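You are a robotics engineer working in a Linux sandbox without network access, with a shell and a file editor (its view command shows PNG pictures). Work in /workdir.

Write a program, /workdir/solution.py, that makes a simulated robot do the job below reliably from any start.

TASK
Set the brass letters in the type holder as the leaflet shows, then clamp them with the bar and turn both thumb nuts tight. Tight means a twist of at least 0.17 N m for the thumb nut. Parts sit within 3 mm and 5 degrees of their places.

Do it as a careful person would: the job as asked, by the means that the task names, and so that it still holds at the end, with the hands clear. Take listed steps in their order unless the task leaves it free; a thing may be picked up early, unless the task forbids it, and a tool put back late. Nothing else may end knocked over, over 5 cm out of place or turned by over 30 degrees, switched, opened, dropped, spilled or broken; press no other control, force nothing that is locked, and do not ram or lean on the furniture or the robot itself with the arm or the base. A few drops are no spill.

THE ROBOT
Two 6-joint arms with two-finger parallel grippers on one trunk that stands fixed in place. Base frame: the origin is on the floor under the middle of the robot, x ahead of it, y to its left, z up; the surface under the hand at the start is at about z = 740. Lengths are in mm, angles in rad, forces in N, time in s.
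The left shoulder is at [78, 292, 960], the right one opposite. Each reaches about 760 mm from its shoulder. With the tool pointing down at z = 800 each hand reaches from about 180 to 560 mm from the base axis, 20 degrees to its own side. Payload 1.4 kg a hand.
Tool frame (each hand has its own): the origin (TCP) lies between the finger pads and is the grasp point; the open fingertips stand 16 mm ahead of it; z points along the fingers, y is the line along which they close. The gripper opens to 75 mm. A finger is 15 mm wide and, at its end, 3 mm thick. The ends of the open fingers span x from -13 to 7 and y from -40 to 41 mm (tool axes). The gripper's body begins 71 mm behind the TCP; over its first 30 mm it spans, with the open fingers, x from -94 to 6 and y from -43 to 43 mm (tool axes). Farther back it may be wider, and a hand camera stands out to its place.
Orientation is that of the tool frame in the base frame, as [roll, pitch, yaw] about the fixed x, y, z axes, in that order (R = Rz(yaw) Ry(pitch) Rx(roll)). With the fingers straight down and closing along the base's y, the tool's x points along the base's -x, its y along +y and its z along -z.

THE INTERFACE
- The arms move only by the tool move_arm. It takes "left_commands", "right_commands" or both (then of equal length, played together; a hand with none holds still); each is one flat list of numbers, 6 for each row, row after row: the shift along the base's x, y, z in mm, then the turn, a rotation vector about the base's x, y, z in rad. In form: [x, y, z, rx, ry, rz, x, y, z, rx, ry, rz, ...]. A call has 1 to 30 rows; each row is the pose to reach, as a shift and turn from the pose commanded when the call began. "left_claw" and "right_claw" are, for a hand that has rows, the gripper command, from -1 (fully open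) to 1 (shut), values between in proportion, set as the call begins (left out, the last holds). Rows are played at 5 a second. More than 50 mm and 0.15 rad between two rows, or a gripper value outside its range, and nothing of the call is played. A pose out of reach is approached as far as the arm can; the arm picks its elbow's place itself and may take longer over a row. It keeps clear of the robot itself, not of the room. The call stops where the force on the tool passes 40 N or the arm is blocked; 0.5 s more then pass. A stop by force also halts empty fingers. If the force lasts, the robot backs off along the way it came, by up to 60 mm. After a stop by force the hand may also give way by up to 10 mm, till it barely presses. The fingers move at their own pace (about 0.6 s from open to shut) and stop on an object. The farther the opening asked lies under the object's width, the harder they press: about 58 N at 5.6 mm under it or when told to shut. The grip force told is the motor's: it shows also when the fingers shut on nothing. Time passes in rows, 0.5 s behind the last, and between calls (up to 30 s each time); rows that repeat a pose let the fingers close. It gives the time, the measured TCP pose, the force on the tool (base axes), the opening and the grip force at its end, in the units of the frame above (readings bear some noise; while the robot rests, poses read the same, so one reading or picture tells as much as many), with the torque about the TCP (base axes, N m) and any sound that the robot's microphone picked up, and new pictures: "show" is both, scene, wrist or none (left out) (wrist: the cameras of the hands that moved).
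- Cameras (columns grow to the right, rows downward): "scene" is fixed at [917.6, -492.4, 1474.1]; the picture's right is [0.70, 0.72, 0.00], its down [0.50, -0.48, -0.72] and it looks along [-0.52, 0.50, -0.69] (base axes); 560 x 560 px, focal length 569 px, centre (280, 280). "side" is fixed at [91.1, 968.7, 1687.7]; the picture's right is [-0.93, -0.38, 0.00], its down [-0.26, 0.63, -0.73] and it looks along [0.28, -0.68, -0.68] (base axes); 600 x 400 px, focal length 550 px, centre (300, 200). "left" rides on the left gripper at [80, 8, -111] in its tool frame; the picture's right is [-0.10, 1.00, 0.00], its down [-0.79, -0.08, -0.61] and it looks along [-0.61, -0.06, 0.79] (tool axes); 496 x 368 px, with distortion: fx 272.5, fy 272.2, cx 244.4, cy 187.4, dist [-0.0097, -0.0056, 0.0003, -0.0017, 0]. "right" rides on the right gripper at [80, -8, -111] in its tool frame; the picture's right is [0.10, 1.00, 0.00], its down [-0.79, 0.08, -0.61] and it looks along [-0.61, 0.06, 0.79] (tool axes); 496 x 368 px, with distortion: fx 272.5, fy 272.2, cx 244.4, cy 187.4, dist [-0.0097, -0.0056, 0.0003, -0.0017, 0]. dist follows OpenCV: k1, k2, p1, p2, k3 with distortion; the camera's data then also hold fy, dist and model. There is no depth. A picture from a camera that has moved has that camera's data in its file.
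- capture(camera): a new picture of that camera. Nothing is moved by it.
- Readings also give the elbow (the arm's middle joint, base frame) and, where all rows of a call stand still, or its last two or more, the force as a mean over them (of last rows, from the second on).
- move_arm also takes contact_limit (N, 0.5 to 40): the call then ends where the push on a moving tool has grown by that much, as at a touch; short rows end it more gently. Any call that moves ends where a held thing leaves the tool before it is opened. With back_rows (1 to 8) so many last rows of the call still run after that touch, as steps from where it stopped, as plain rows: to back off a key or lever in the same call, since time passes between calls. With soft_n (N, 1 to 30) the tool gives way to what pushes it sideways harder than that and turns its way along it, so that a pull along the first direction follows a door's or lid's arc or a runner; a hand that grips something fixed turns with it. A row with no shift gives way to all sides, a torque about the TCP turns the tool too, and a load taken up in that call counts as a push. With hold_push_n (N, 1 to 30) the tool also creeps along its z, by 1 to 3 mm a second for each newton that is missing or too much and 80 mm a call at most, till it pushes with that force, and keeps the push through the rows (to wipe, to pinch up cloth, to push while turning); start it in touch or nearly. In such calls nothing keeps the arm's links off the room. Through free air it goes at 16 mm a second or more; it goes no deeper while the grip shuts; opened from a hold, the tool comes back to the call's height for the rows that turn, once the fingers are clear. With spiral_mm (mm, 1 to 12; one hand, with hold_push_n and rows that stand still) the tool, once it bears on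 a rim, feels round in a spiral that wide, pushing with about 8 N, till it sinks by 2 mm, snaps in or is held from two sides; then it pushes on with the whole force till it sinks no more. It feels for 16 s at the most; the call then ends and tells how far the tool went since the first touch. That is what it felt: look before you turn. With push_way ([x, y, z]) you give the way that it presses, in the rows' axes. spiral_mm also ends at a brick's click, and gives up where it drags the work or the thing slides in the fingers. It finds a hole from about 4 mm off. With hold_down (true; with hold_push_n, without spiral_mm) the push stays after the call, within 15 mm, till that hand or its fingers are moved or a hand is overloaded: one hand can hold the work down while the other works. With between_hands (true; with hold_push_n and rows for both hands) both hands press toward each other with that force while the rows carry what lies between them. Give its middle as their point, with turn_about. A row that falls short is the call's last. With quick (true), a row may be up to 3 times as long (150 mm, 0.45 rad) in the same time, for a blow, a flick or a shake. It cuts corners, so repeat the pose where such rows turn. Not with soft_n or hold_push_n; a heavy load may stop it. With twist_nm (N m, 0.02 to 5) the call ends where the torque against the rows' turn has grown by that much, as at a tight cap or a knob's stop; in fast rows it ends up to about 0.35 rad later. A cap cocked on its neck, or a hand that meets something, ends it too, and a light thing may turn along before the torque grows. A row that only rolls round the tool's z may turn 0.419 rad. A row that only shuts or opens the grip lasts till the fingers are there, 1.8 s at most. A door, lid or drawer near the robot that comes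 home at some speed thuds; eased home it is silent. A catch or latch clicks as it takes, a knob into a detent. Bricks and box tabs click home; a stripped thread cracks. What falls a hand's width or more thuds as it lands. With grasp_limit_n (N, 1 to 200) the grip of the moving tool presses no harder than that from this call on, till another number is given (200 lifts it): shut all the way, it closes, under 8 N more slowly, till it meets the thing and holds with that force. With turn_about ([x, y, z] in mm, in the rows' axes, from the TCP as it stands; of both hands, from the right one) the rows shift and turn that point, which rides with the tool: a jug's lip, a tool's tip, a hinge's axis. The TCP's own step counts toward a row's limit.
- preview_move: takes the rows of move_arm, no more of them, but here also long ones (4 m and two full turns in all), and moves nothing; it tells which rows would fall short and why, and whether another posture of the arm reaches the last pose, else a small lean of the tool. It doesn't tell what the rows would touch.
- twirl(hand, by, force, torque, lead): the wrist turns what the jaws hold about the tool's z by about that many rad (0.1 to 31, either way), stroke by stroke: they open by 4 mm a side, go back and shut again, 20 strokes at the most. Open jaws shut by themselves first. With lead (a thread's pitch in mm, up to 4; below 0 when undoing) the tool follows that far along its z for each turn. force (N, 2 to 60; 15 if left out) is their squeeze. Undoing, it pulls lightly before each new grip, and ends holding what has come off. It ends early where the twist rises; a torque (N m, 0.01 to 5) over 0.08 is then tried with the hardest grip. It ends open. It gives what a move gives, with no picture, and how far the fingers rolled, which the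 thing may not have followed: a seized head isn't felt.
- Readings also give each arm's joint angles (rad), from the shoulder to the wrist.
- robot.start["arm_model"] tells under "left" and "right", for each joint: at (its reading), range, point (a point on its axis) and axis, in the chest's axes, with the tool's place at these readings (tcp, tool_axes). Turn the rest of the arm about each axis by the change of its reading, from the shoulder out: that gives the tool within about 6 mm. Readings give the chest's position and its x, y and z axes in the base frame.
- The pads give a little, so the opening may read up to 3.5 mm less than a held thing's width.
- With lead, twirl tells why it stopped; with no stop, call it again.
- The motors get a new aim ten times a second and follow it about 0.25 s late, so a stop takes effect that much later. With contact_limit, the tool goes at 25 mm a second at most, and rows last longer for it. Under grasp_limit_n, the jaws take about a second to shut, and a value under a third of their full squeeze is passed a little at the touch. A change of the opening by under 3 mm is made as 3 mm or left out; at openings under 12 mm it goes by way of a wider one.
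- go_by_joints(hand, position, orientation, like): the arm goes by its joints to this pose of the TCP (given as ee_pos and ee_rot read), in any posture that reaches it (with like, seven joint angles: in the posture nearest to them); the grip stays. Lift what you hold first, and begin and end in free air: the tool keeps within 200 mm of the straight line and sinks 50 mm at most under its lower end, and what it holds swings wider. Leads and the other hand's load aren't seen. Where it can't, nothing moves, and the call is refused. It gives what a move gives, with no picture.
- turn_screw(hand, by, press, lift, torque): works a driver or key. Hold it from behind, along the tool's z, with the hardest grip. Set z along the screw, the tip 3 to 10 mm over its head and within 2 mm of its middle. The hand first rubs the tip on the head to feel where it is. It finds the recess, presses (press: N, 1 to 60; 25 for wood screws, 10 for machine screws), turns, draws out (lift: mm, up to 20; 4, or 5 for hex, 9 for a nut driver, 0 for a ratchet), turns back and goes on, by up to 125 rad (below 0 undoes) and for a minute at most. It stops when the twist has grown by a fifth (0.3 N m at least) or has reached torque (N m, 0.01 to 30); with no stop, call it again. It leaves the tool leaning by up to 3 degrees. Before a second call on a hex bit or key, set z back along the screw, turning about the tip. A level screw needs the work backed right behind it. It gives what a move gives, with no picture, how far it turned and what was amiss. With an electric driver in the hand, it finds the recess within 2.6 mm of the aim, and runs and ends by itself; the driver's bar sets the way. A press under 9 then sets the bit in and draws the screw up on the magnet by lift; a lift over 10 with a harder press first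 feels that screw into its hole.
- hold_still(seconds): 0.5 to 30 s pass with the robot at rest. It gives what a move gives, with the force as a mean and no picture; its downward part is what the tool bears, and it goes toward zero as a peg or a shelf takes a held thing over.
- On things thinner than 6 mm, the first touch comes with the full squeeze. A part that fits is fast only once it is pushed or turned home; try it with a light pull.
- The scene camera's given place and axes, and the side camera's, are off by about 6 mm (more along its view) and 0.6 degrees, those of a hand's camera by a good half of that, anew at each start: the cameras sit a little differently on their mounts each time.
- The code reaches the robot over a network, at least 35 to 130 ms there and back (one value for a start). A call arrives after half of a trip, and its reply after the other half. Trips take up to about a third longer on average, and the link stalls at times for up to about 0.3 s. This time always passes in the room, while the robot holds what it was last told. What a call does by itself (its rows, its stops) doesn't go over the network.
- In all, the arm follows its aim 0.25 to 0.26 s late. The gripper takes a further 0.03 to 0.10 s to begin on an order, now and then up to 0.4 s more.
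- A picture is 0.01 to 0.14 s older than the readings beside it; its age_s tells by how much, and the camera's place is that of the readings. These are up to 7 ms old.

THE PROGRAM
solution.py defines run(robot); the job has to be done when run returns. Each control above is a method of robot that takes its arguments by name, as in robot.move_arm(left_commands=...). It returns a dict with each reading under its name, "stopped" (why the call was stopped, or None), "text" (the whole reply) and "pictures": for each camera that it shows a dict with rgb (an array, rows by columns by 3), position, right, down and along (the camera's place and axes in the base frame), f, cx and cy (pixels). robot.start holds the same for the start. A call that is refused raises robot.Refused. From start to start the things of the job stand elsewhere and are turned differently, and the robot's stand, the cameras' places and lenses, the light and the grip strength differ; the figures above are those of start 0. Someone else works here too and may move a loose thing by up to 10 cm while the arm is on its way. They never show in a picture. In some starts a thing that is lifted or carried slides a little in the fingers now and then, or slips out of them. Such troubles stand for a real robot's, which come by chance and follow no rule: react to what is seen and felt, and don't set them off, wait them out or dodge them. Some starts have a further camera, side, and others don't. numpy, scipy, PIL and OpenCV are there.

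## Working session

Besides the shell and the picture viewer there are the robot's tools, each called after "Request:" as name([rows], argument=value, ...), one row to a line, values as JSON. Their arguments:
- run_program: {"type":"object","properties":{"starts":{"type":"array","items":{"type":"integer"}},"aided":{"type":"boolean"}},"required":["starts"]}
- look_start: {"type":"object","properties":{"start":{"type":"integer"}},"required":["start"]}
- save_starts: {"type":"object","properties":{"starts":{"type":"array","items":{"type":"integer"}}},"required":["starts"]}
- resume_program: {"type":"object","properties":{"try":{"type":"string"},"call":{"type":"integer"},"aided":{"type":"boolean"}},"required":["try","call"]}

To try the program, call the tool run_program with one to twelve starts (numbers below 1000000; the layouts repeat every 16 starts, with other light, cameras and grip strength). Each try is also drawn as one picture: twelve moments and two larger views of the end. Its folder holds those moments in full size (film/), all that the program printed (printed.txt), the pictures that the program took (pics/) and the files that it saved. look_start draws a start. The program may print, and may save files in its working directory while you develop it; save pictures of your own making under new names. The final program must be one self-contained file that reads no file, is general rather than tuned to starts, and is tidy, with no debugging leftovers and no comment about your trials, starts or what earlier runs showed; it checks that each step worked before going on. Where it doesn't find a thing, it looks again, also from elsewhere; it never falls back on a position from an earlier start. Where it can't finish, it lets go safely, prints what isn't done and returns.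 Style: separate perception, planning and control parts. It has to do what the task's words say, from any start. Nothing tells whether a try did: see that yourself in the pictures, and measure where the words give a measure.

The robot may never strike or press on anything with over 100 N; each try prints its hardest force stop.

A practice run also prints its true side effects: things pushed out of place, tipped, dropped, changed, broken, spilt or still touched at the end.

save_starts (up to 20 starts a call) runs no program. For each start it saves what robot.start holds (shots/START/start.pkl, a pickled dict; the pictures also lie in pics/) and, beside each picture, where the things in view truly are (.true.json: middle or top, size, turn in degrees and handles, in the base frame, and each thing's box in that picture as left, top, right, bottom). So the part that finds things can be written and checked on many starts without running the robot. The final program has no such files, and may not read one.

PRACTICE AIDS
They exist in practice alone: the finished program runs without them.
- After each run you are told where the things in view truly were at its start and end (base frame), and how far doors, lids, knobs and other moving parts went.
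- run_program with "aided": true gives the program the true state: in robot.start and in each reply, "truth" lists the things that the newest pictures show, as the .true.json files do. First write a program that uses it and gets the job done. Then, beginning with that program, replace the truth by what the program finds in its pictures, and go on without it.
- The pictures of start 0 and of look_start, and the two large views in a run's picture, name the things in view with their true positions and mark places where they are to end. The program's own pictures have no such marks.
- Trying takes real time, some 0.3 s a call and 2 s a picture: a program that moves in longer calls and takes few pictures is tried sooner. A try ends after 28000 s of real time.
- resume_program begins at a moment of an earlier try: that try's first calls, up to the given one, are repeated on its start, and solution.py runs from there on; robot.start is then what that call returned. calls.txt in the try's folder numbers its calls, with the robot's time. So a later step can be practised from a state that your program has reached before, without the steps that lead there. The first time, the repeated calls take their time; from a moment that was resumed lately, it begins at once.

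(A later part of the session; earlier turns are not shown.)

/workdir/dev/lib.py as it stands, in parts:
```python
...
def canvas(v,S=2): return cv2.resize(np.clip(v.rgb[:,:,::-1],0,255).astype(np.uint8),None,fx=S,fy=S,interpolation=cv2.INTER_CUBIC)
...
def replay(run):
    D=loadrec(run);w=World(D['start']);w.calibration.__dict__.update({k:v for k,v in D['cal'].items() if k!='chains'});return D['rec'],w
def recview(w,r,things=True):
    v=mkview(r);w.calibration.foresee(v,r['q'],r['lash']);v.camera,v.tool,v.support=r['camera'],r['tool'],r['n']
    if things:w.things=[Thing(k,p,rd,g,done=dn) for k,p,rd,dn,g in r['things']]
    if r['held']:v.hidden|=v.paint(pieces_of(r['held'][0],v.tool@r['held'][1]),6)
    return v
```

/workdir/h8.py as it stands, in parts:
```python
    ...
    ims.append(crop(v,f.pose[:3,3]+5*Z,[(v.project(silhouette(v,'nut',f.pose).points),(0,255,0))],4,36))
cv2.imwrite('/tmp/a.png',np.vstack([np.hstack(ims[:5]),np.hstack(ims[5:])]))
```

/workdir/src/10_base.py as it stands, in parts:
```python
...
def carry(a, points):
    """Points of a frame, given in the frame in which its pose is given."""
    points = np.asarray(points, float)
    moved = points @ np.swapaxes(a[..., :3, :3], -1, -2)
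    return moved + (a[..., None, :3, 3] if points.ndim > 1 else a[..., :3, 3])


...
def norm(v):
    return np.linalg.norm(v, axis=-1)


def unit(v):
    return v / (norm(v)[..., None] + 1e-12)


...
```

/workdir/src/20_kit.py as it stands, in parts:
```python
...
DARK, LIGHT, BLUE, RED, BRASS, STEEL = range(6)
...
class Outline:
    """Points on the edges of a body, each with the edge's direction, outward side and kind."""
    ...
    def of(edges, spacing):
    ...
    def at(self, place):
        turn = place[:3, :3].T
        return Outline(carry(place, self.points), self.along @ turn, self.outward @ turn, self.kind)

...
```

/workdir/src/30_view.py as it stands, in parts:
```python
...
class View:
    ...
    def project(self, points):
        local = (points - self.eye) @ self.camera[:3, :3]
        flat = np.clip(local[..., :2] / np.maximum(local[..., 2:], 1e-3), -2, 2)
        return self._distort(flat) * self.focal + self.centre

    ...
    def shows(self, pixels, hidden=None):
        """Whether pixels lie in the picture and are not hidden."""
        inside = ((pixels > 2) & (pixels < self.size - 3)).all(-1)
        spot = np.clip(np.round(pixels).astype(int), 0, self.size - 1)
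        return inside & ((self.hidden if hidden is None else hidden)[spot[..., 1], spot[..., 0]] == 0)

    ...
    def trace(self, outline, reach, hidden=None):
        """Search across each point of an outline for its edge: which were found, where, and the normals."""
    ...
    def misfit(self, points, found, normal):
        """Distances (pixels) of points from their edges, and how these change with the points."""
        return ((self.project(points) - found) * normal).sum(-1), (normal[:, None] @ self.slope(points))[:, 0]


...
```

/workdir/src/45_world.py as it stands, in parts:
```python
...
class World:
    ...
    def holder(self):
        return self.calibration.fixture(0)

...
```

Request:
resume_program(try="022_start7", call=294)

```text
start 7: the program ran to its end; ended at 660 s after 50 calls; force stops 0; side effects: type nut is still touched; picture: runs/023_start7/film.png
truly, at the start (base frame, mm): type holder middle [430.0, -5.0, 758.0], turned -90.0 degrees; letter o block middle [503.0, 325.0, 763.0], turned 155.0 degrees; letter r block middle [259.0, 225.0, 763.0], turned 160.0 degrees; letter r block middle [498.0, -220.0, 763.0], turned -90.0 degrees; letter a block middle [214.0, 372.0, 750.0], turned -90.0 degrees; letter v block middle [303.0, -220.0, 763.0], turned -90.0 degrees; letter e block middle [531.0, 224.0, 763.0], turned 56.0 degrees; letter l block middle [389.0, 248.0, 763.0], turned -43.0 degrees; letter a block middle [571.0, 308.0, 750.0], turned 87.0 degrees; letter t block middle [368.0, -220.0, 763.0], turned -90.0 degrees; letter e block middle [455.0, 384.0, 763.0], turned -146.0 degrees; letter l block middle [463.0, 287.0, 763.0], turned 177.0 degrees; letter i block middle [390.0, 378.0, 763.0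], turned 104.0 degrees; letter e block middle [423.0, 287.0, 763.0], turned 77.0 degrees; letter r block middle [433.0, -220.0, 763.0], turned -90.0 degrees; clamp bar middle [400.0, -370.0, 760.0], turned 0.0 degrees
truly, at the end (base frame, mm): type holder middle [430.0, -5.0, 758.0], turned -90.0 degrees; letter o block middle [503.0, 325.0, 763.0], turned 155.0 degrees; letter r block middle [259.0, 225.0, 763.0], turned 160.0 degrees; letter r block middle [497.0, -220.0, 763.0], turned -90.0 degrees; letter a block middle [214.0, 372.0, 750.0], turned -90.0 degrees; letter v block middle [302.0, -220.0, 763.0], turned -90.0 degrees; letter e block middle [531.0, 224.0, 763.0], turned 56.0 degrees; letter a block middle [571.0, 308.0, 750.0], turned 87.0 degrees; letter t block middle [367.0, -220.0, 763.0], turned -90.0 degrees; letter e block middle [455.0, 384.0, 763.0], turned -146.0 degrees; letter l block middle [463.0, 287.0, 763.0], turned 177.0 degrees; letter i block middle [390.0, 378.0, 763.0], turned 104.0 degrees; letter e block middle [423.0, 287.0, 763.0], turned 77.0 degrees; letter r block middle [432.0, -220.0, 763.0], turned -92.0 degrees; clamp bar middle [429.0, -6.0, 763.0], turned 90.0 degrees; thumb nut middle [430.0, -117.0, 772.0], turned 175.0 degrees
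les: [-0.468, 0.117, 0.0, 1.775, 1.244, 1.573, -0.065]
left_elbow: [105.1, 323.0, 1221.9]
right_ee_pos: [428.8, -119.9, 786.4]
right_ee_rot: [3.098, 0.003, -2.241]
right_force: [-1.9, -1.3, -0.2]
right_mean force: [-2.34, -1.55, 0.08]
right_ft_torque: [0.02, 0.04, 0.43]
right_opening: 23.5
right_grip_force: 51.3
right_joint angles: [0.482, 0.878, 0.0, 1.351, 0.927, 1.529, -0.419]
right_elbow: [257.9, -196.9, 1129.0]
right joints allow a turn about the tool's z of: [2.443, -1.745]
chest position: [0.0, 0.0, 959.9]
chest axes: [[1.0, 0.0, -0.0001], [0.0, 1.0, 0.0], [0.0001, 0.0, 1.0]]
a67.0 got 64.1 M[0.05, 0.02, 0.32] g51 op23.5 
a65.5 got 63.9 M[0.0, -0.1, 0.13] g51 op23.5 
a64.0 got 63.8 M[0.02, -0.12, 0.1] g51 op23.5 
a62.5 got 63.3 M[-0.01, -0.05, -0.1] g51 op23.5 
a61.0 got 62.2 M[0.04, -0.05, -0.09] g51 op23.5 
a59.5 got 61.0 M[0.01, -0.06, -0.16] g51 op23.5 
a58.0 got 59.5 M[0.01, -0.03, -0.17] g51 op23.1 
a56.5 got 58.5 M[0.02, 0.05, -0.19] g51 op23.1 
a54.0 got 56.4 M[0.05, 0.03, -0.3] g50 op23.1 
a50.0 got 52.8 M[0.01, -0.05, -0.35] g51 op23.1 
a46.0 got 49.2 M[-0.05, 0.08, -0.39] g51 op23.1 
a42.0 got 46.0 M[0.02, -0.04, -0.47] g51 op23.1 
a38.0 got 41.6 M[0.01, 0.0, -0.44] g51 op23.1 
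a34.0 got 35.2 M[0.06, 0.0, -0.07] g51 op22.4 
a30.0 got 31.5 M[-0.05, 0.0, -0.19] g51 op22.1 
a26.0 got 28.3 M[-0.05, -0.02, -0.28] g51 op22.1 
a22.0 got 24.7 M[-0.04, 0.02, -0.37] g51 op22.1 
     STOPPED stopped in row 2 (right hand): the held thing left the tool; the commanded pose is now the measured one
Traceback (most recent call last):
  File "solution.py", line 2692, in run
    for a in [*np.arange(67,55,-1.5),*np.arange(54,10,-4)]:step(a)
                                                           ~~~~^^^
  File "solution.py", line 2687, in step
    q=hand.joints(stroke.tool(h,a*DEG));hand.play([q+hand.lean(q)]*2)
                                        ~~~~~~~~~^^^^^^^^^^^^^^^^^^^^
  File "solution.py", line 1867, in play
    raise Interrupted(f"the {self.side} arm stopped: {trouble}")
<run_path>.Interrupted: the right arm stopped: stopped in row 2 (right hand): the held thing left the tool; the commanded pose is now the measured one
END t660 call 344 mishaps 0 rows ['', ''] L!(397,244,763) F(441,216,763) E(431,284,763) L!(471,284,763) I!(399,375,763) E!(539,221,763) O!(511,322,763) E!(462,381,763) V?(580,306,751 t90) P!(310,281,763) V?(222,368,750 t96) R!(267,221,763) T!(378,-223,763) R!(443,-224,763) R!(508,-224,763) nut!(537,-282,753) V!(312,-223,763)
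```

```bash
cd /workdir && cut -c1-150 runs/023_start7/printed.txt | head -45
```

```text
pinch tilt 0.0 [-0.9  0.  18.7]
     look #0 r t611 n150 jump [ 0.6 -0.1  0.6]
a1.0 got 0.1 M[-0.04, 0.0, 0.09] g50 op23.5 
a2.5 got 0.2 M[-0.09, 0.01, 0.22] g51 op23.5 
a4.0 got 1.7 M[-0.14, 0.18, 0.18] g51 op23.5 
a5.5 got 3.2 M[-0.14, 0.2, 0.17] g51 op23.5 
a7.0 got 5.1 M[-0.11, 0.13, 0.21] g52 op23.5 
a8.5 got 6.1 M[-0.09, 0.11, 0.21] g51 op23.5 
a12.0 got 8.8 M[-0.15, 0.23, 0.31] g51 op23.1 
a16.0 got 12.8 M[-0.03, 0.15, 0.43] g51 op23.1 
a20.0 got 16.0 M[-0.09, 0.11, 0.49] g51 op23.1 
a24.0 got 19.3 M[-0.06, 0.2, 0.55] g51 op23.1 
a28.0 got 23.1 M[-0.05, 0.06, 0.6] g51 op23.5 
a32.0 got 26.7 M[-0.07, 0.16, 0.61] g51 op23.5 
a36.0 got 31.2 M[-0.06, 0.15, 0.5] g51 op23.8 
a40.0 got 36.0 M[-0.07, 0.08, 0.38] g51 op23.8 
a44.0 got 40.7 M[0.02, 0.1, 0.29] g51 op23.8 
a48.0 got 45.3 M[-0.03, 0.09, 0.19] g51 op23.5 
a52.0 got 49.4 M[-0.01, 0.16, 0.27] g51 op23.1 
a56.0 got 51.7 M[0.04, 0.13, 0.52] g51 op23.1 
a60.0 got 54.8 M[0.0, 0.14, 0.65] g51 op23.1 
a64.0 got 58.9 M[0.01, 0.19, 0.55] g51 op23.5 
a68.0 got 63.4 M[0.02, 0.17, 0.48] g51 op23.5 
a68.0 got 63.7 M[-0.03, 0.02, 0.46] g52 op23.5 
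a68.0 got 63.8 M[0.06, 0.06, 0.45] g51 op23.5 
a68.0 got 64.0 M[0.02, 0.04, 0.43] g51 op23.5 
clock: 642.0
left_ee_pos: [290.0, 420.1, 961.3]
left_ee_rot: [3.138, 0.005, -2.739]
left_force: [-1.0, -0.1, 0.3]
left_mean force: [0.0, -0.01, -0.02]
left_ft_torque: [-0.01, 0.03, 0.01]
left_opening: 75.1
left_grip_force: 0.2
left_joint angles: [-0.468, 0.117, 0.0, 1.775, 1.244, 1.573, -0.065]
left_elbow: [105.1, 323.0, 1221.9]
right_ee_pos: [428.8, -119.9, 786.4]
right_ee_rot: [3.098, 0.003, -2.241]
right_force: [-1.9, -1.3, -0.2]
right_mean force: [-2.34, -1.55, 0.08]
right_ft_torque: [0.02, 0.04, 0.43]
right_opening: 23.5
right_grip_force: 51.3
right_joint angles: [0.482, 0.878, 0.0, 1.351, 0.927, 1.529, -0.419]
right_elbow: [257.9, -196.9, 1129.0]
```

```bash
cd /workdir; cat src/30_view.py
```

```text
# ======================================================================================
# Perception: pictures, edges, and where the hands and the fixtures truly are
# ======================================================================================


def camera_pose(picture):
    axes = np.array([picture["right"], picture["down"], picture["along"]]).T
    return pose(picture["position"], Rotation.from_matrix(axes).as_rotvec())


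def is_blue(rgb):
    return rgb[..., 2] > 1.05 * rgb[..., 0] + 7


def is_red(rgb):
    return rgb[..., 0] - rgb[..., 1] > 3 * abs(rgb[..., 1] - rgb[..., 2]) + 0.15 * rgb[..., 0] + 8


def brassiness(rgb):
    """About 1 on brass, 0 on grey, felt and wood."""
    red, green, blue = np.moveaxis(rgb, -1, 0)
    yellow = (green - blue - 0.85 * np.maximum(red - green, 0)) / (np.minimum(green, 170) + 22)
    return np.clip((yellow - 0.045) / 0.1, 0, 1) * (red > 0.9 * green)


class View:
    """One picture of a hand's camera. `camera` and `tool` are set by the calibration."""

    def __init__(self, picture, side, opening):
        self.side, self.opening = side, opening
        self.focal = np.array([picture["f"], picture.get("fy", picture["f"])])
        self.centre = np.array([picture["cx"], picture["cy"]]) - 0.5
        self.dist = picture.get("dist", np.zeros(5))
        rgb = cv2.GaussianBlur(np.asarray(picture["rgb"], np.float32), (0, 0), 0.6)
        some = rgb[::4, ::4].reshape(-1, 3) + 1
        grey = some[(some.min(1) > 60) & (some.max(1) < np.minimum(1.35 * some.min(1), 250))]
        cast = np.median(grey / grey.mean(1, keepdims=True), 0) if len(grey) > 200 else np.ones(3)
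        self.rgb = (rgb / cast).astype(np.float32)
        self.shine = self.rgb[..., 0] + self.rgb[..., 1] - 0.6 * self.rgb[..., 2]
        self.size = np.array(rgb.shape[1::-1])
        glare = self.glare = np.minimum(rgb[..., 0], rgb[..., 1]) > 246
        self.rgb[glare, 2] = np.minimum(self.rgb[glare, 2], 0.8 * self.rgb[glare, 1])
        self.rgb[glare, 0] = self.rgb[glare, 1]
        self.brass = brassiness(self.rgb)
        self.camera = self.tool = np.eye(4)
        self.hidden = np.zeros(rgb.shape[:2], np.uint8)

    @property
    def eye(self):
        return self.camera[:3, 3]

    def _distort(self, flat):
        x, y = flat[..., 0], flat[..., 1]
        k1, k2, p1, p2 = self.dist[:4]
        r = x * x + y * y
        radial = 1 + k1 * r + k2 * r * r
        return np.stack([x * radial + 2 * p1 * x * y + p2 * (r + 2 * x * x),
                         y * radial + 2 * p2 * x * y + p1 * (r + 2 * y * y)], -1)

    def project(self, points):
        local = (points - self.eye) @ self.camera[:3, :3]
        flat = np.clip(local[..., :2] / np.maximum(local[..., 2:], 1e-3), -2, 2)
        return self._distort(flat) * self.focal + self.centre

    def slope(self, points):
        """How the pixels of points move with the points."""
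        local = (points - self.eye) @ self.camera[:3, :3]
        depth = np.maximum(local[..., 2:], 1.0)
        axes = self.camera[:3, :3].T
        return (axes[:2] - (local[..., :2] / depth)[..., None] * axes[2]) * (self.focal / depth)[..., None]

    def on_level(self, pixels, z):
        """Where the rays through pixels meet a level plane."""
        seen = flat = (np.asarray(pixels, float) - self.centre) / self.focal
        for _ in range(2):
            flat = flat + seen - self._distort(flat)
        rays = np.concatenate([flat, np.ones_like(flat[..., :1])], -1) @ self.camera[:3, :3].T
        return self.eye + rays * ((z - self.eye[2]) / np.minimum(rays[..., 2], -1e-3))[..., None]

    def sample(self, image, pixels):
        where = pixels.reshape(-1, 2).astype(np.float32)
        count = len(where)
        where = np.resize(where, (count // 512 + 1, 512, 2))
        values = cv2.remap(image, where, None, cv2.INTER_LINEAR, borderMode=cv2.BORDER_REPLICATE)
        return values.reshape(-1, *image.shape[2:])[:count].reshape(pixels.shape[:-1] + image.shape[2:])

    def shows(self, pixels, hidden=None):
        """Whether pixels lie in the picture and are not hidden."""
        inside = ((pixels > 2) & (pixels < self.size - 3)).all(-1)
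        spot = np.clip(np.round(pixels).astype(int), 0, self.size - 1)
        return inside & ((self.hidden if hidden is None else hidden)[spot[..., 1], spot[..., 0]] == 0)

    def paint(self, solids, grow=0):
        """The pixels covered by convex solids, each given by its corners."""
        mask = np.zeros_like(self.hidden)
        for corners in solids:
            if ((corners - self.eye) @ self.camera[:3, 2]).min() > 5:
                cv2.fillConvexPoly(mask, cv2.convexHull((self.project(corners) * 8).astype(np.int32)), 1, shift=3)
        return cv2.dilate(mask, np.ones((2 * grow + 1,) * 2, np.uint8)) if grow else mask

    def trace(self, outline, reach, hidden=None):
        """Search across each point of an outline for its edge: which were found, where, and the normals."""
        pixels, slope = self.project(outline.points), self.slope(outline.points)
        along = (slope @ outline.along[..., None])[..., 0]
        normal = unit(along[:, ::-1] * (1, -1))
        normal *= np.sign(np.einsum("ni,nij,nj->n", normal, slope, outline.outward))[:, None]
        steps = np.arange(-np.ceil(reach) - 2, np.ceil(reach) + 2.1, 0.5)
        spots = pixels[:, None] + steps[:, None] * normal[:, None]
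        colours, kind = self.sample(self.rgb, spots), outline.kind[:, None]
        change = (colours[:, 2:] - colours[:, :-2])[:, 3:-3]
        rise = np.where(kind < BRASS, np.einsum("nsc,nc->ns", change, EDGE_COLOURS[outline.kind % BRASS]), norm(change))
        inner, outer = colours[:, :-8], colours[:, 8:]
        fits = np.select([kind == BLUE, kind == RED, kind == BRASS],
                         [is_blue(inner) & ~is_blue(outer), is_red(colours[:, 1:-7]),
                          brassiness(inner) > brassiness(outer) + 0.3], True)
        fits = fits[:, 1:-1] & (rise[:, 1:-1] >= np.maximum(np.maximum(rise[:, 2:], rise[:, :-2]), 3))
        rows = np.arange(len(rise))
        best = np.argmax(rise[:, 1:-1] * fits * (1 - 0.3 * (steps[5:-5] / reach) ** 2), 1)
        before, peak, after = (rise[rows, best + k] for k in range(3))
        offset = steps[5:-5][best] + 0.25 * (before - after) / np.minimum(before - 2 * peak + after, -1e-6)
        good = fits[rows, best]
        found = pixels + (good * offset)[:, None] * normal
        return good & self.shows(pixels, hidden) & self.shows(found, hidden), found, normal

    def misfit(self, points, found, normal):
        """Distances (pixels) of points from their edges, and how these change with the points."""
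        return ((self.project(points) - found) * normal).sum(-1), (normal[:, None] @ self.slope(points))[:, 0]


def trust(residual, scale):
    """Weights that shut out what fits badly."""
    return 1 / (1 + (residual / scale) ** 2) ** 2


def find_patch(views, is_colour, half, z, cell, near=None, yaws=range(-24, 25, 2)):
    """Best place for a coloured rectangle on a level plane: x, y, yaw, and the share of it seen."""
    xs, ys = np.arange(60, 860, cell), np.arange(-800, 800, cell)
    points = grid(xs, ys, [z]).reshape(len(xs), len(ys), 3)
    votes, count = np.zeros((2, len(xs), len(ys)), np.float32)
    for view in views:
        pixels = view.project(points)
        seen = view.shows(pixels)
        votes += seen * (1.4 * is_colour(view.sample(view.rgb, pixels)) - 0.4)
        count += seen
    votes /= np.maximum(count, 1)
    if near is not None:
        votes[~near(points)] = 0
    span = np.arange(-(int(norm(half) / cell) + 6), int(norm(half) / cell) + 7) * cell
    best = (0, 0, 0, -1)
    for yaw in np.multiply(yaws, DEG):
        local = abs(grid(span, span, [0]) @ spin(Z, yaw)[:3, :3])[:, :2].reshape(len(span), len(span), 2)
        inside, band = (local < half).all(-1), (local < np.add(half, 4 * cell)).all(-1)
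        kernel = (inside / inside.sum() - 0.5 * (band & ~inside) / max(inside.sum(), (band & ~inside).sum()))
        score = cv2.filter2D(votes, -1, kernel.astype(np.float32), borderType=cv2.BORDER_CONSTANT)
        i, j = np.unravel_index(np.argmax(score), score.shape)
        best = max(best, (xs[i], ys[j], yaw, score[i, j]), key=lambda entry: entry[3])
    return np.array(best[:3]), best[3]


def find_stripe(view):
    """The pixels of both ends of the holder's red stripe, and whether all of it shows; None if it is not there."""
    place, share = find_patch([view], is_red, np.array([3.1, STRIPE[2]]), TABLE + RAIL, 2.0)
    if share < 0.4:
        return None
    frame = pose((*place[:2], TABLE + RAIL), place[2] * Z)
    pixels = np.argwhere(is_red(view.rgb) & (view.hidden == 0))[:, ::-1]
    local = carry(inv(frame), view.on_level(pixels, TABLE + RAIL))
    local = local[(abs(local[:, 0]) < 9) & (abs(local[:, 1]) < STRIPE[2] + 60)]
    line, (low, high) = np.polyfit(local[:, 1], local[:, 0], 1), np.percentile(local[:, 1], [0.3, 99.7])
    along = lambda ys: view.project(carry(frame, np.c_[np.polyval(line, ys), ys, 0 * ys]))
    whole = view.shows(along(np.linspace(low - 8, high + 8, 60))).all() and 0.8 < (high - low) / STRIPE[2] / 2 < 1.2
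    return along(np.array([low, high])), whole


class Calibration:
    """Least-squares estimate of the arms' errors, the cameras' mounts and the fixtures' places.

    Each arm has joint offsets, joint flex under load, backlash, a step of its base and a step of
    its camera. Each fixture (holder, left tray, right tray) has x, y and yaw.
    """

    SPREAD = np.r_[np.full(6, 2.5 * DEG), np.array([0.01, 0.1, 0.2, 0.5, 0.5, 0.5]) * DEG, np.full(6, 0.04 * DEG),
                   10, 10, 10, DEG, DEG, DEG, 4, 4, 4, np.full(3, 0.4 * DEG)]
    USUAL = np.r_[np.zeros(6), 0, 0.03, 0.02, 0.3, 0.3, 0, -0.13, -0.04, 0, -0.03, -0.07, -0.04, np.zeros(12)] * DEG
    PART = {"left": slice(0, 30), "right": slice(30, 60)}
    EDGE_NOISE = 0.8  # pixels; neighbouring edge points err together, so more than one point's noise

    def __init__(self, chains, mounts):
        self.chains, self.mounts = chains, mounts
        self.expected = np.r_[self.USUAL, self.USUAL, np.zeros(9)]
        self.x = self.expected.copy()
        self.prior = np.diag(np.r_[self.SPREAD, self.SPREAD, np.tile([60, 60, 0.2], 3)] ** -2.0)
        self.cov = inv(self.prior)
        self.known, self.fingers_seen = [False] * 3, set()
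        self.records = {side: [] for side in SIDES}

    def fixture(self, index, x=None):
        px, py, yaw = (self.x[60:] if x is None else x)[3 * index:3 * index + 3]
        return pose((px, py, TABLE), yaw * Z)

    def add_fixture(self, index, place):
        self.x[60 + 3 * index:63 + 3 * index] = self.expected[60 + 3 * index:63 + 3 * index] = place
        self.known[index] = True

    def anchor(self):
        """From now on the holder stays where it is thought to be, and all else is told relative to it."""
        self.prior[60:63, 60:63] += np.diag([1e4, 1e4, 1e8])
        self.expected[60:63] = self.x[60:63]
        self.solve()

    def mount(self, side):
        return nudge(self.mounts[side], self.x[self.PART[side]][24:])

    def _stand(self, side):
        base = pose(self.chains[side].base)
        return nudge(base, self.x[self.PART[side]][18:24]) @ inv(base)

    def _error(self, side, q, lash):
        x, torque = self.x[self.PART[side]], self.chains[side].mechanics(q)[2]
        return x[:6] + x[6:12] * torque + x[12:18] * lash, torque

    def tool(self, side, q, lash=0.0):
        """The true tool pose at these joint readings."""
        return self._stand(side) @ self.chains[side].tool(q + self._error(side, q, lash)[0])

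    def joints(self, side, tool):
        """The joint readings at which the tool truly has this pose (NaN if out of reach)."""
        q = self.chains[side].joints(inv(self._stand(side)) @ tool)
        rough = np.nan_to_num(q) - self.x[self.PART[side]][:6]
        return q - self._error(side, rough, 0.0)[0]

    def _predict(self, side, q, lash):
        """Camera poses, their derivatives by the arm's unknowns, and the scatter of single poses."""
        error, torque = self._error(side, q, lash)
        tool, jacobian, _ = self.chains[side].mechanics(q + error)
        tool = self._stand(side) @ tool
        camera = tool @ self.mount(side)

        def relay(origin):
            turning = np.broadcast_to(np.eye(6)[3:], q.shape[:-1] + (3, 6))
            return np.concatenate([lever(camera[..., :3, 3] - origin), turning], -2)

        joints = relay(tool[..., :3, 3]) @ jacobian
        mount = np.zeros_like(joints)
        mount[..., :3, :3] = mount[..., 3:, 3:] = tool[..., :3, :3]
        basis = np.concatenate([joints, joints * torque[..., None, :], joints * lash[..., None, :],
                                relay(self.chains[side].base), mount], -1)
        scatter = joints @ np.swapaxes(joints, -1, -2) * (0.08 * DEG) ** 2
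        return camera, basis, scatter + np.diag(np.repeat([0.3, 0.04 * DEG], 3) ** 2)

    def _place(self, view, camera):
        view.camera, view.tool = camera, camera @ inv(self.mount(view.side))

    def foresee(self, view, q, lash):
        """Give a view the camera pose that the readings alone suggest."""
        self._place(view, self._predict(view.side, q, lash)[0])
        solids = [carry(view.tool, solid) for solid in hand_solids(view.opening)]
        view.hidden = view.paint(solids, 2 if view.side in self.fingers_seen else 12)

    def locate(self, view, q, lash, covers=(), hint=None):
        """Fit a view to the fixtures' edges and learn from it. Gives the number of edge points that fit.

        covers are solids that may hide edges; hint pairs points of the holder with their rough pixels.
        """
        self.foresee(view, q, lash)
        start, basis, scatter = self._predict(view.side, q, lash)
        link = np.zeros((15, 69))
        link[:6, self.PART[view.side]], link[6:, 60:] = basis, np.eye(9)
        cov = link @ self.cov @ link.T
        cov[:6, :6] += scatter
        prior, z = inv(cov), np.zeros(15)
        hidden = view.hidden | view.paint(covers, 3) | cv2.dilate((view.brass > 0.9).astype(np.uint8), None)

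        def equations(index, local, found, normal):
            place = self.fixture(index, self.x[60:] + z[6:])
            points = carry(place, local)
            residual, slope = view.misfit(points, found, normal)
            rows = np.zeros((len(points), 15))
            rows[:, :6] = -np.einsum("ni,nij->nj", slope, lever(points - view.eye))
            moves = lever(points - place[:3, 3])[..., [0, 1, 5]]
            rows[:, 6 + 3 * index:9 + 3 * index] = np.einsum("ni,nij->nj", slope, moves)
            return residual, rows

        def improve(matches, scale, noise):
            for _ in range(3):
                residual, rows = map(np.concatenate, zip(*(equations(*match) for match in matches)))
                weight = trust(residual, scale) / noise ** 2
                info, pull = rows.T @ (rows * weight[:, None]), rows.T @ (weight * residual)
                step = -np.linalg.solve(info + prior, pull + prior @ z)
                z[:] += step
                self._place(view, nudge(start, z[:6]))
            return residual, info, pull + info @ step

        if hint is not None:
            improve([(0, *hint, np.tile(axis, (len(hint[0]), 1))) for axis in np.eye(2)], 500.0, 3.0)
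        reaches = (12, 7, 4, 2.5) if hint is not None or len(self.records[view.side]) < 12 else (6, 3, 2)
        for reach in reaches:
            matches, expected = [], 0
            for index in np.flatnonzero(self.known):
                local = FIXTURE_OUTLINES[index]
                outline = local.at(self.fixture(index, self.x[60:] + z[6:]))
                sight = unit(view.eye - outline.points)
                facing = (sight * outline.outward).sum(1)
                clear = np.select([outline.kind == DARK, outline.kind == LIGHT], [facing < -0.03, facing > 0.2], True)
                keep = clear & (sight[:, 2] > 0.3) & ((outline.kind >= BLUE) | (reach < 7))
                good, found, normal = view.trace(outline[keep], reach, hidden)
                matches.append((index, local.points[keep][good], found[good], normal[good]))
                expected += view.shows(view.project(outline.points[keep]), hidden).sum()
            if sum(len(match[1]) for match in matches) < 15:
                self._place(view, start)
                return 0
            residual, info, pull = improve(matches, max(0.7, reach / 2.5), max(self.EDGE_NOISE, reach / 3))
        fitting = int((abs(residual) < 1).sum())
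        if fitting < 0.58 * expected or z @ prior @ z > 150:
            self._place(view, start)
            return 0
        values, vectors = np.linalg.eigh(info)
        strong = values > 1e-4
        root = (vectors * np.sqrt(values * strong)).T
        target = -(vectors.T @ pull) * strong / np.sqrt(np.maximum(values, 1e-4))
        soften = inv(np.linalg.cholesky(np.eye(15) + root[:, :6] @ scatter @ root[:, :6].T))
        self.records[view.side].append((q, lash, view.camera, self.x[60:] + z[6:], soften @ root, soften @ target))
        self.solve()
        self._place(view, view.camera)
        return fitting

    def fit_fingers(self, view):
        """Learn from the fingertips in a view how the camera sits on the hand."""
        local, part = finger_outline(view.opening), self.PART[view.side]
        index = np.arange(part.start + 24, part.stop)
        prior, step, nothing = inv(self.cov[np.ix_(index, index)]), np.zeros(6), 0 * view.hidden
        for reach in (14, 8, 4, 2, 2):
            view.camera = nudge(self.mounts[view.side], self.x[index] + step)
            good, found, normal = view.trace(local, reach, nothing)
            residual, slope = view.misfit(local.points[good], found[good], normal[good])
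            rows = -np.einsum("ni,nij->nj", slope, lever(local.points[good] - view.eye))
            weight = trust(residual, reach) / self.EDGE_NOISE ** 2
            info = rows.T @ (rows * weight[:, None])
            step = step - np.linalg.solve(info + prior, rows.T @ (weight * residual) + prior @ step)
        if (abs(residual) < 1).sum() < 0.7 * len(local.points):
            return False
        total = self.prior @ self.expected
        total[index] += (info + prior) @ step + info @ self.x[index]
        self.prior[np.ix_(index, index)] += info
        self.expected = np.linalg.solve(self.prior, total)
        self.fingers_seen.add(view.side)
        self.solve()
        return True

    def solve(self):
        for _ in range(2):
            info, pull = self.prior.copy(), self.prior @ (self.x - self.expected)
            for side, records in self.records.items():
                if not records:
                    continue
                q, lash, camera, fixtures, root, target = map(np.array, zip(*records))
                predicted, basis, _ = self._predict(side, q, lash)
                away = np.concatenate([gap(predicted, camera), self.x[60:] - fixtures], 1)
                residual = (root @ away[..., None])[..., 0] - target
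                rows = np.zeros((len(q), 15, 69))
                rows[..., self.PART[side]], rows[..., 60:] = root[..., :6] @ basis, root[..., 6:]
                weight = np.ones(len(q)) if len(q) < 4 else 1 / (1 + (residual ** 2).sum(1) / 30)
                rows, residual = rows * weight[:, None, None] ** 0.5, residual * weight[:, None] ** 0.5
                rows = rows.reshape(-1, 69)
                info, pull = info + rows.T @ rows, pull + rows.T @ residual.ravel()
            self.cov = inv(info)
            self.x = self.x - self.cov @ pull
```

```bash
cd /workdir && cat > k1.py <<'E'
from dev.lib import *
import sys
for run in sys.argv[1:]:
    R,w=replay('runs/'+run);out={}
    for name,(x,z,y0,y1,o,kind) in dict(spine_p=(8.5,17,-60,60,1,STEEL),spine_m=(-8.5,17,-60,60,-1,STEEL),spine_pe=(8.5,17,75,130,1,STEEL),spine_me=(-8.5,17,-130,-75,-1,STEEL),rail_p=(32.3,16,-60,60,-1,STEEL),rail_m=(-32.3,16,-60,60,1,STEEL)).items():
        A=[];B=[]
        for r in R[:30]:
            if 'camera' not in r or r['n']<100 or any(t[3] for t in r['things']):continue
            v=recview(w,r,False);ol=Outline.of([((x,y0,z),(x,y1,z),o*X,kind)],3).at(w.holder)
            g,f,n=v.trace(ol,2.5)
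            if g.sum()<8 or norm(ol.points.mean(0)-v.eye)>330:continue
            res,sl=v.misfit(ol.points[g],f[g],n[g]);s=np.median(sl@w.holder[:3,:3],0);k=norm(s)
            facing=(unit(v.eye-ol.points.mean(0))@(w.holder[:3,0]*o))
            sg=np.sign(s[0]);A.append((facing,s[2]/s[0],-np.median(res)/s[0]))
        print(run,name,' '.join('(f%.2f k%.2f d%.1f)'%a for a in sorted(A)))
E
OMP_NUM_THREADS=1 python k1.py 019_start7 018_start3
```

```text
019_start7 spine_p (f-0.44 k0.53 d2.2) (f-0.43 k0.52 d-0.1) (f-0.41 k0.47 d2.7) (f-0.40 k0.46 d-0.9) (f-0.37 k0.45 d1.0) (f-0.37 k0.44 d-1.3) (f-0.33 k0.37 d2.2) (f-0.21 k0.28 d1.0) (f0.00 k-0.01 d1.3)
019_start7 spine_m (f-0.08 k-0.09 d0.1) (f-0.05 k-0.06 d0.1) (f0.15 k0.19 d1.3) (f0.15 k0.20 d0.3) (f0.25 k0.28 d1.5) (f0.27 k0.30 d2.0) (f0.31 k0.37 d0.6) (f0.32 k0.38 d1.1) (f0.35 k0.39 d1.0) (f0.36 k0.40 d2.4) (f0.36 k0.43 d0.2) (f0.37 k0.44 d-1.8)
019_start7 spine_pe (f-0.41 k0.45 d1.0) (f-0.39 k0.45 d-0.1) (f-0.34 k0.52 d0.5) (f-0.26 k0.36 d-0.4) (f0.00 k-0.01 d-0.5)
019_start7 spine_me (f-0.04 k-0.06 d0.9) (f0.27 k0.28 d-0.4) (f0.30 k0.44 d-0.0) (f0.35 k0.37 d1.7) (f0.36 k0.39 d0.4)
019_start7 rail_p (f0.10 k0.11 d-0.1) (f0.13 k0.14 d0.2) (f0.29 k0.38 d0.7) (f0.29 k0.38 d-0.7) (f0.39 k0.46 d1.1) (f0.41 k0.48 d2.3) (f0.43 k0.54 d0.2) (f0.44 k0.55 d1.1) (f0.46 k0.55 d0.8) (f0.47 k0.56 d2.9) (f0.50 k0.64 d-0.2) (f0.51 k0.65 d2.2)
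019_start7 rail_m (f-0.29 k0.31 d0.4) (f-0.28 k0.32 d0.1) (f-0.27 k0.30 d1.4) (f-0.24 k0.28 d-0.6) (f-0.23 k0.27 d1.8) (f-0.17 k0.19 d0.8) (f-0.16 k0.18 d2.2) (f-0.07 k0.08 d-1.7) (f-0.07 k0.08 d1.8) (f0.16 k-0.18 d1.4)
018_start3 spine_p (f-0.56 k0.69 d0.5) (f-0.56 k0.69 d0.5) (f-0.45 k0.55 d1.4) (f-0.42 k0.48 d2.2) (f-0.34 k0.42 d0.1) (f-0.33 k0.37 d1.8) (f-0.24 k0.26 d-0.2) (f-0.07 k0.07 d-1.2) (f-0.05 k0.05 d1.5)
018_start3 spine_m (f-0.03 k-0.03 d-0.8) (f0.18 k0.20 d0.0) (f0.18 k0.23 d1.3) (f0.26 k0.29 d1.9) (f0.28 k0.34 d0.0) (f0.37 k0.41 d2.4) (f0.39 k0.46 d1.2) (f0.49 k0.58 d0.0) (f0.49 k0.58 d0.0)
018_start3 spine_pe (f-0.48 k0.55 d1.8) (f-0.46 k0.69 d0.4) (f-0.46 k0.69 d0.4) (f-0.38 k0.42 d-0.1) (f-0.25 k0.26 d-0.1) (f-0.06 k0.08 d-0.2)
018_start3 spine_me (f-0.02 k-0.03 d0.4) (f0.15 k0.20 d0.2) (f0.31 k0.46 d0.8)
018_start3 rail_p (f0.15 k0.17 d1.0) (f0.17 k0.19 d1.9) (f0.31 k0.36 d0.3) (f0.31 k0.42 d0.8) (f0.32 k0.42 d1.8) (f0.33 k0.38 d1.8) (f0.40 k0.47 d2.1) (f0.41 k0.52 d0.4) (f0.43 k0.51 d2.3) (f0.48 k0.57 d2.3) (f0.48 k0.57 d1.2) (f0.52 k0.67 d1.4) (f0.63 k0.83 d0.0) (f0.63 k0.83 d0.1)
018_start3 rail_m (f-0.38 k0.42 d-0.9) (f-0.38 k0.42 d-0.4) (f-0.30 k0.32 d0.1) (f-0.29 k0.34 d-0.8) (f-0.20 k0.24 d-1.8) (f-0.17 k0.19 d0.1) (f-0.10 k0.12 d1.9) (f-0.09 k0.10 d-1.0) (f0.12 k-0.13 d-0.8) (f0.14 k-0.15 d0.9)
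```

```bash
cd /workdir && cat > k2.py <<'E'
from dev.lib import *
ims=[]
for run,ks in (('022_start7',(9,11,3,4)),('019_start7',(2,3,4,10,11))):
    R,w=replay('runs/'+run)
    for k in ks:
        v=recview(w,R[k],False);H=w.holder
        ys=[y for y in(-133,133) if v.shows(v.project(carry(H,(0,y,17))))]
        if not ys:continue
        y=min(ys,key=lambda y:norm(carry(H,(0,y,17))-v.eye));s=np.sign(y)
        def P(z,x=8.5):return v.project(carry(H,np.array([(a,s*135,z) for a in(-x,x)]+[(a,s*131,z) for a in(-x,x)])))
        S=8;im=canvas(v,S)
        for z,col in((17,(0,255,0)),(19,(255,0,255))):
            for p in P(z):cv2.circle(im,tuple(np.round((p+.5)*S-.5).astype(int)),2,col,-1)
        for p in v.project(carry(H,np.array([(a,s*135,16) for a in(-20,20)]))):cv2.circle(im,tuple(np.round((p+.5)*S-.5).astype(int)),2,(255,0,0),-1)
        c=(v.project(carry(H,(0,y,17)))+.5)*S
        ims.append(cv2.getRectSubPix(im,(420,420),tuple(map(float,c))))
while len(ims)%3:ims.append(0*ims[0])
cv2.imwrite('/tmp/a.png',np.vstack([np.hstack(ims[i:i+3]) for i in range(0,len(ims),3)]))
E
OMP_NUM_THREADS=1 python k2.py
```

```text
(no output)
```

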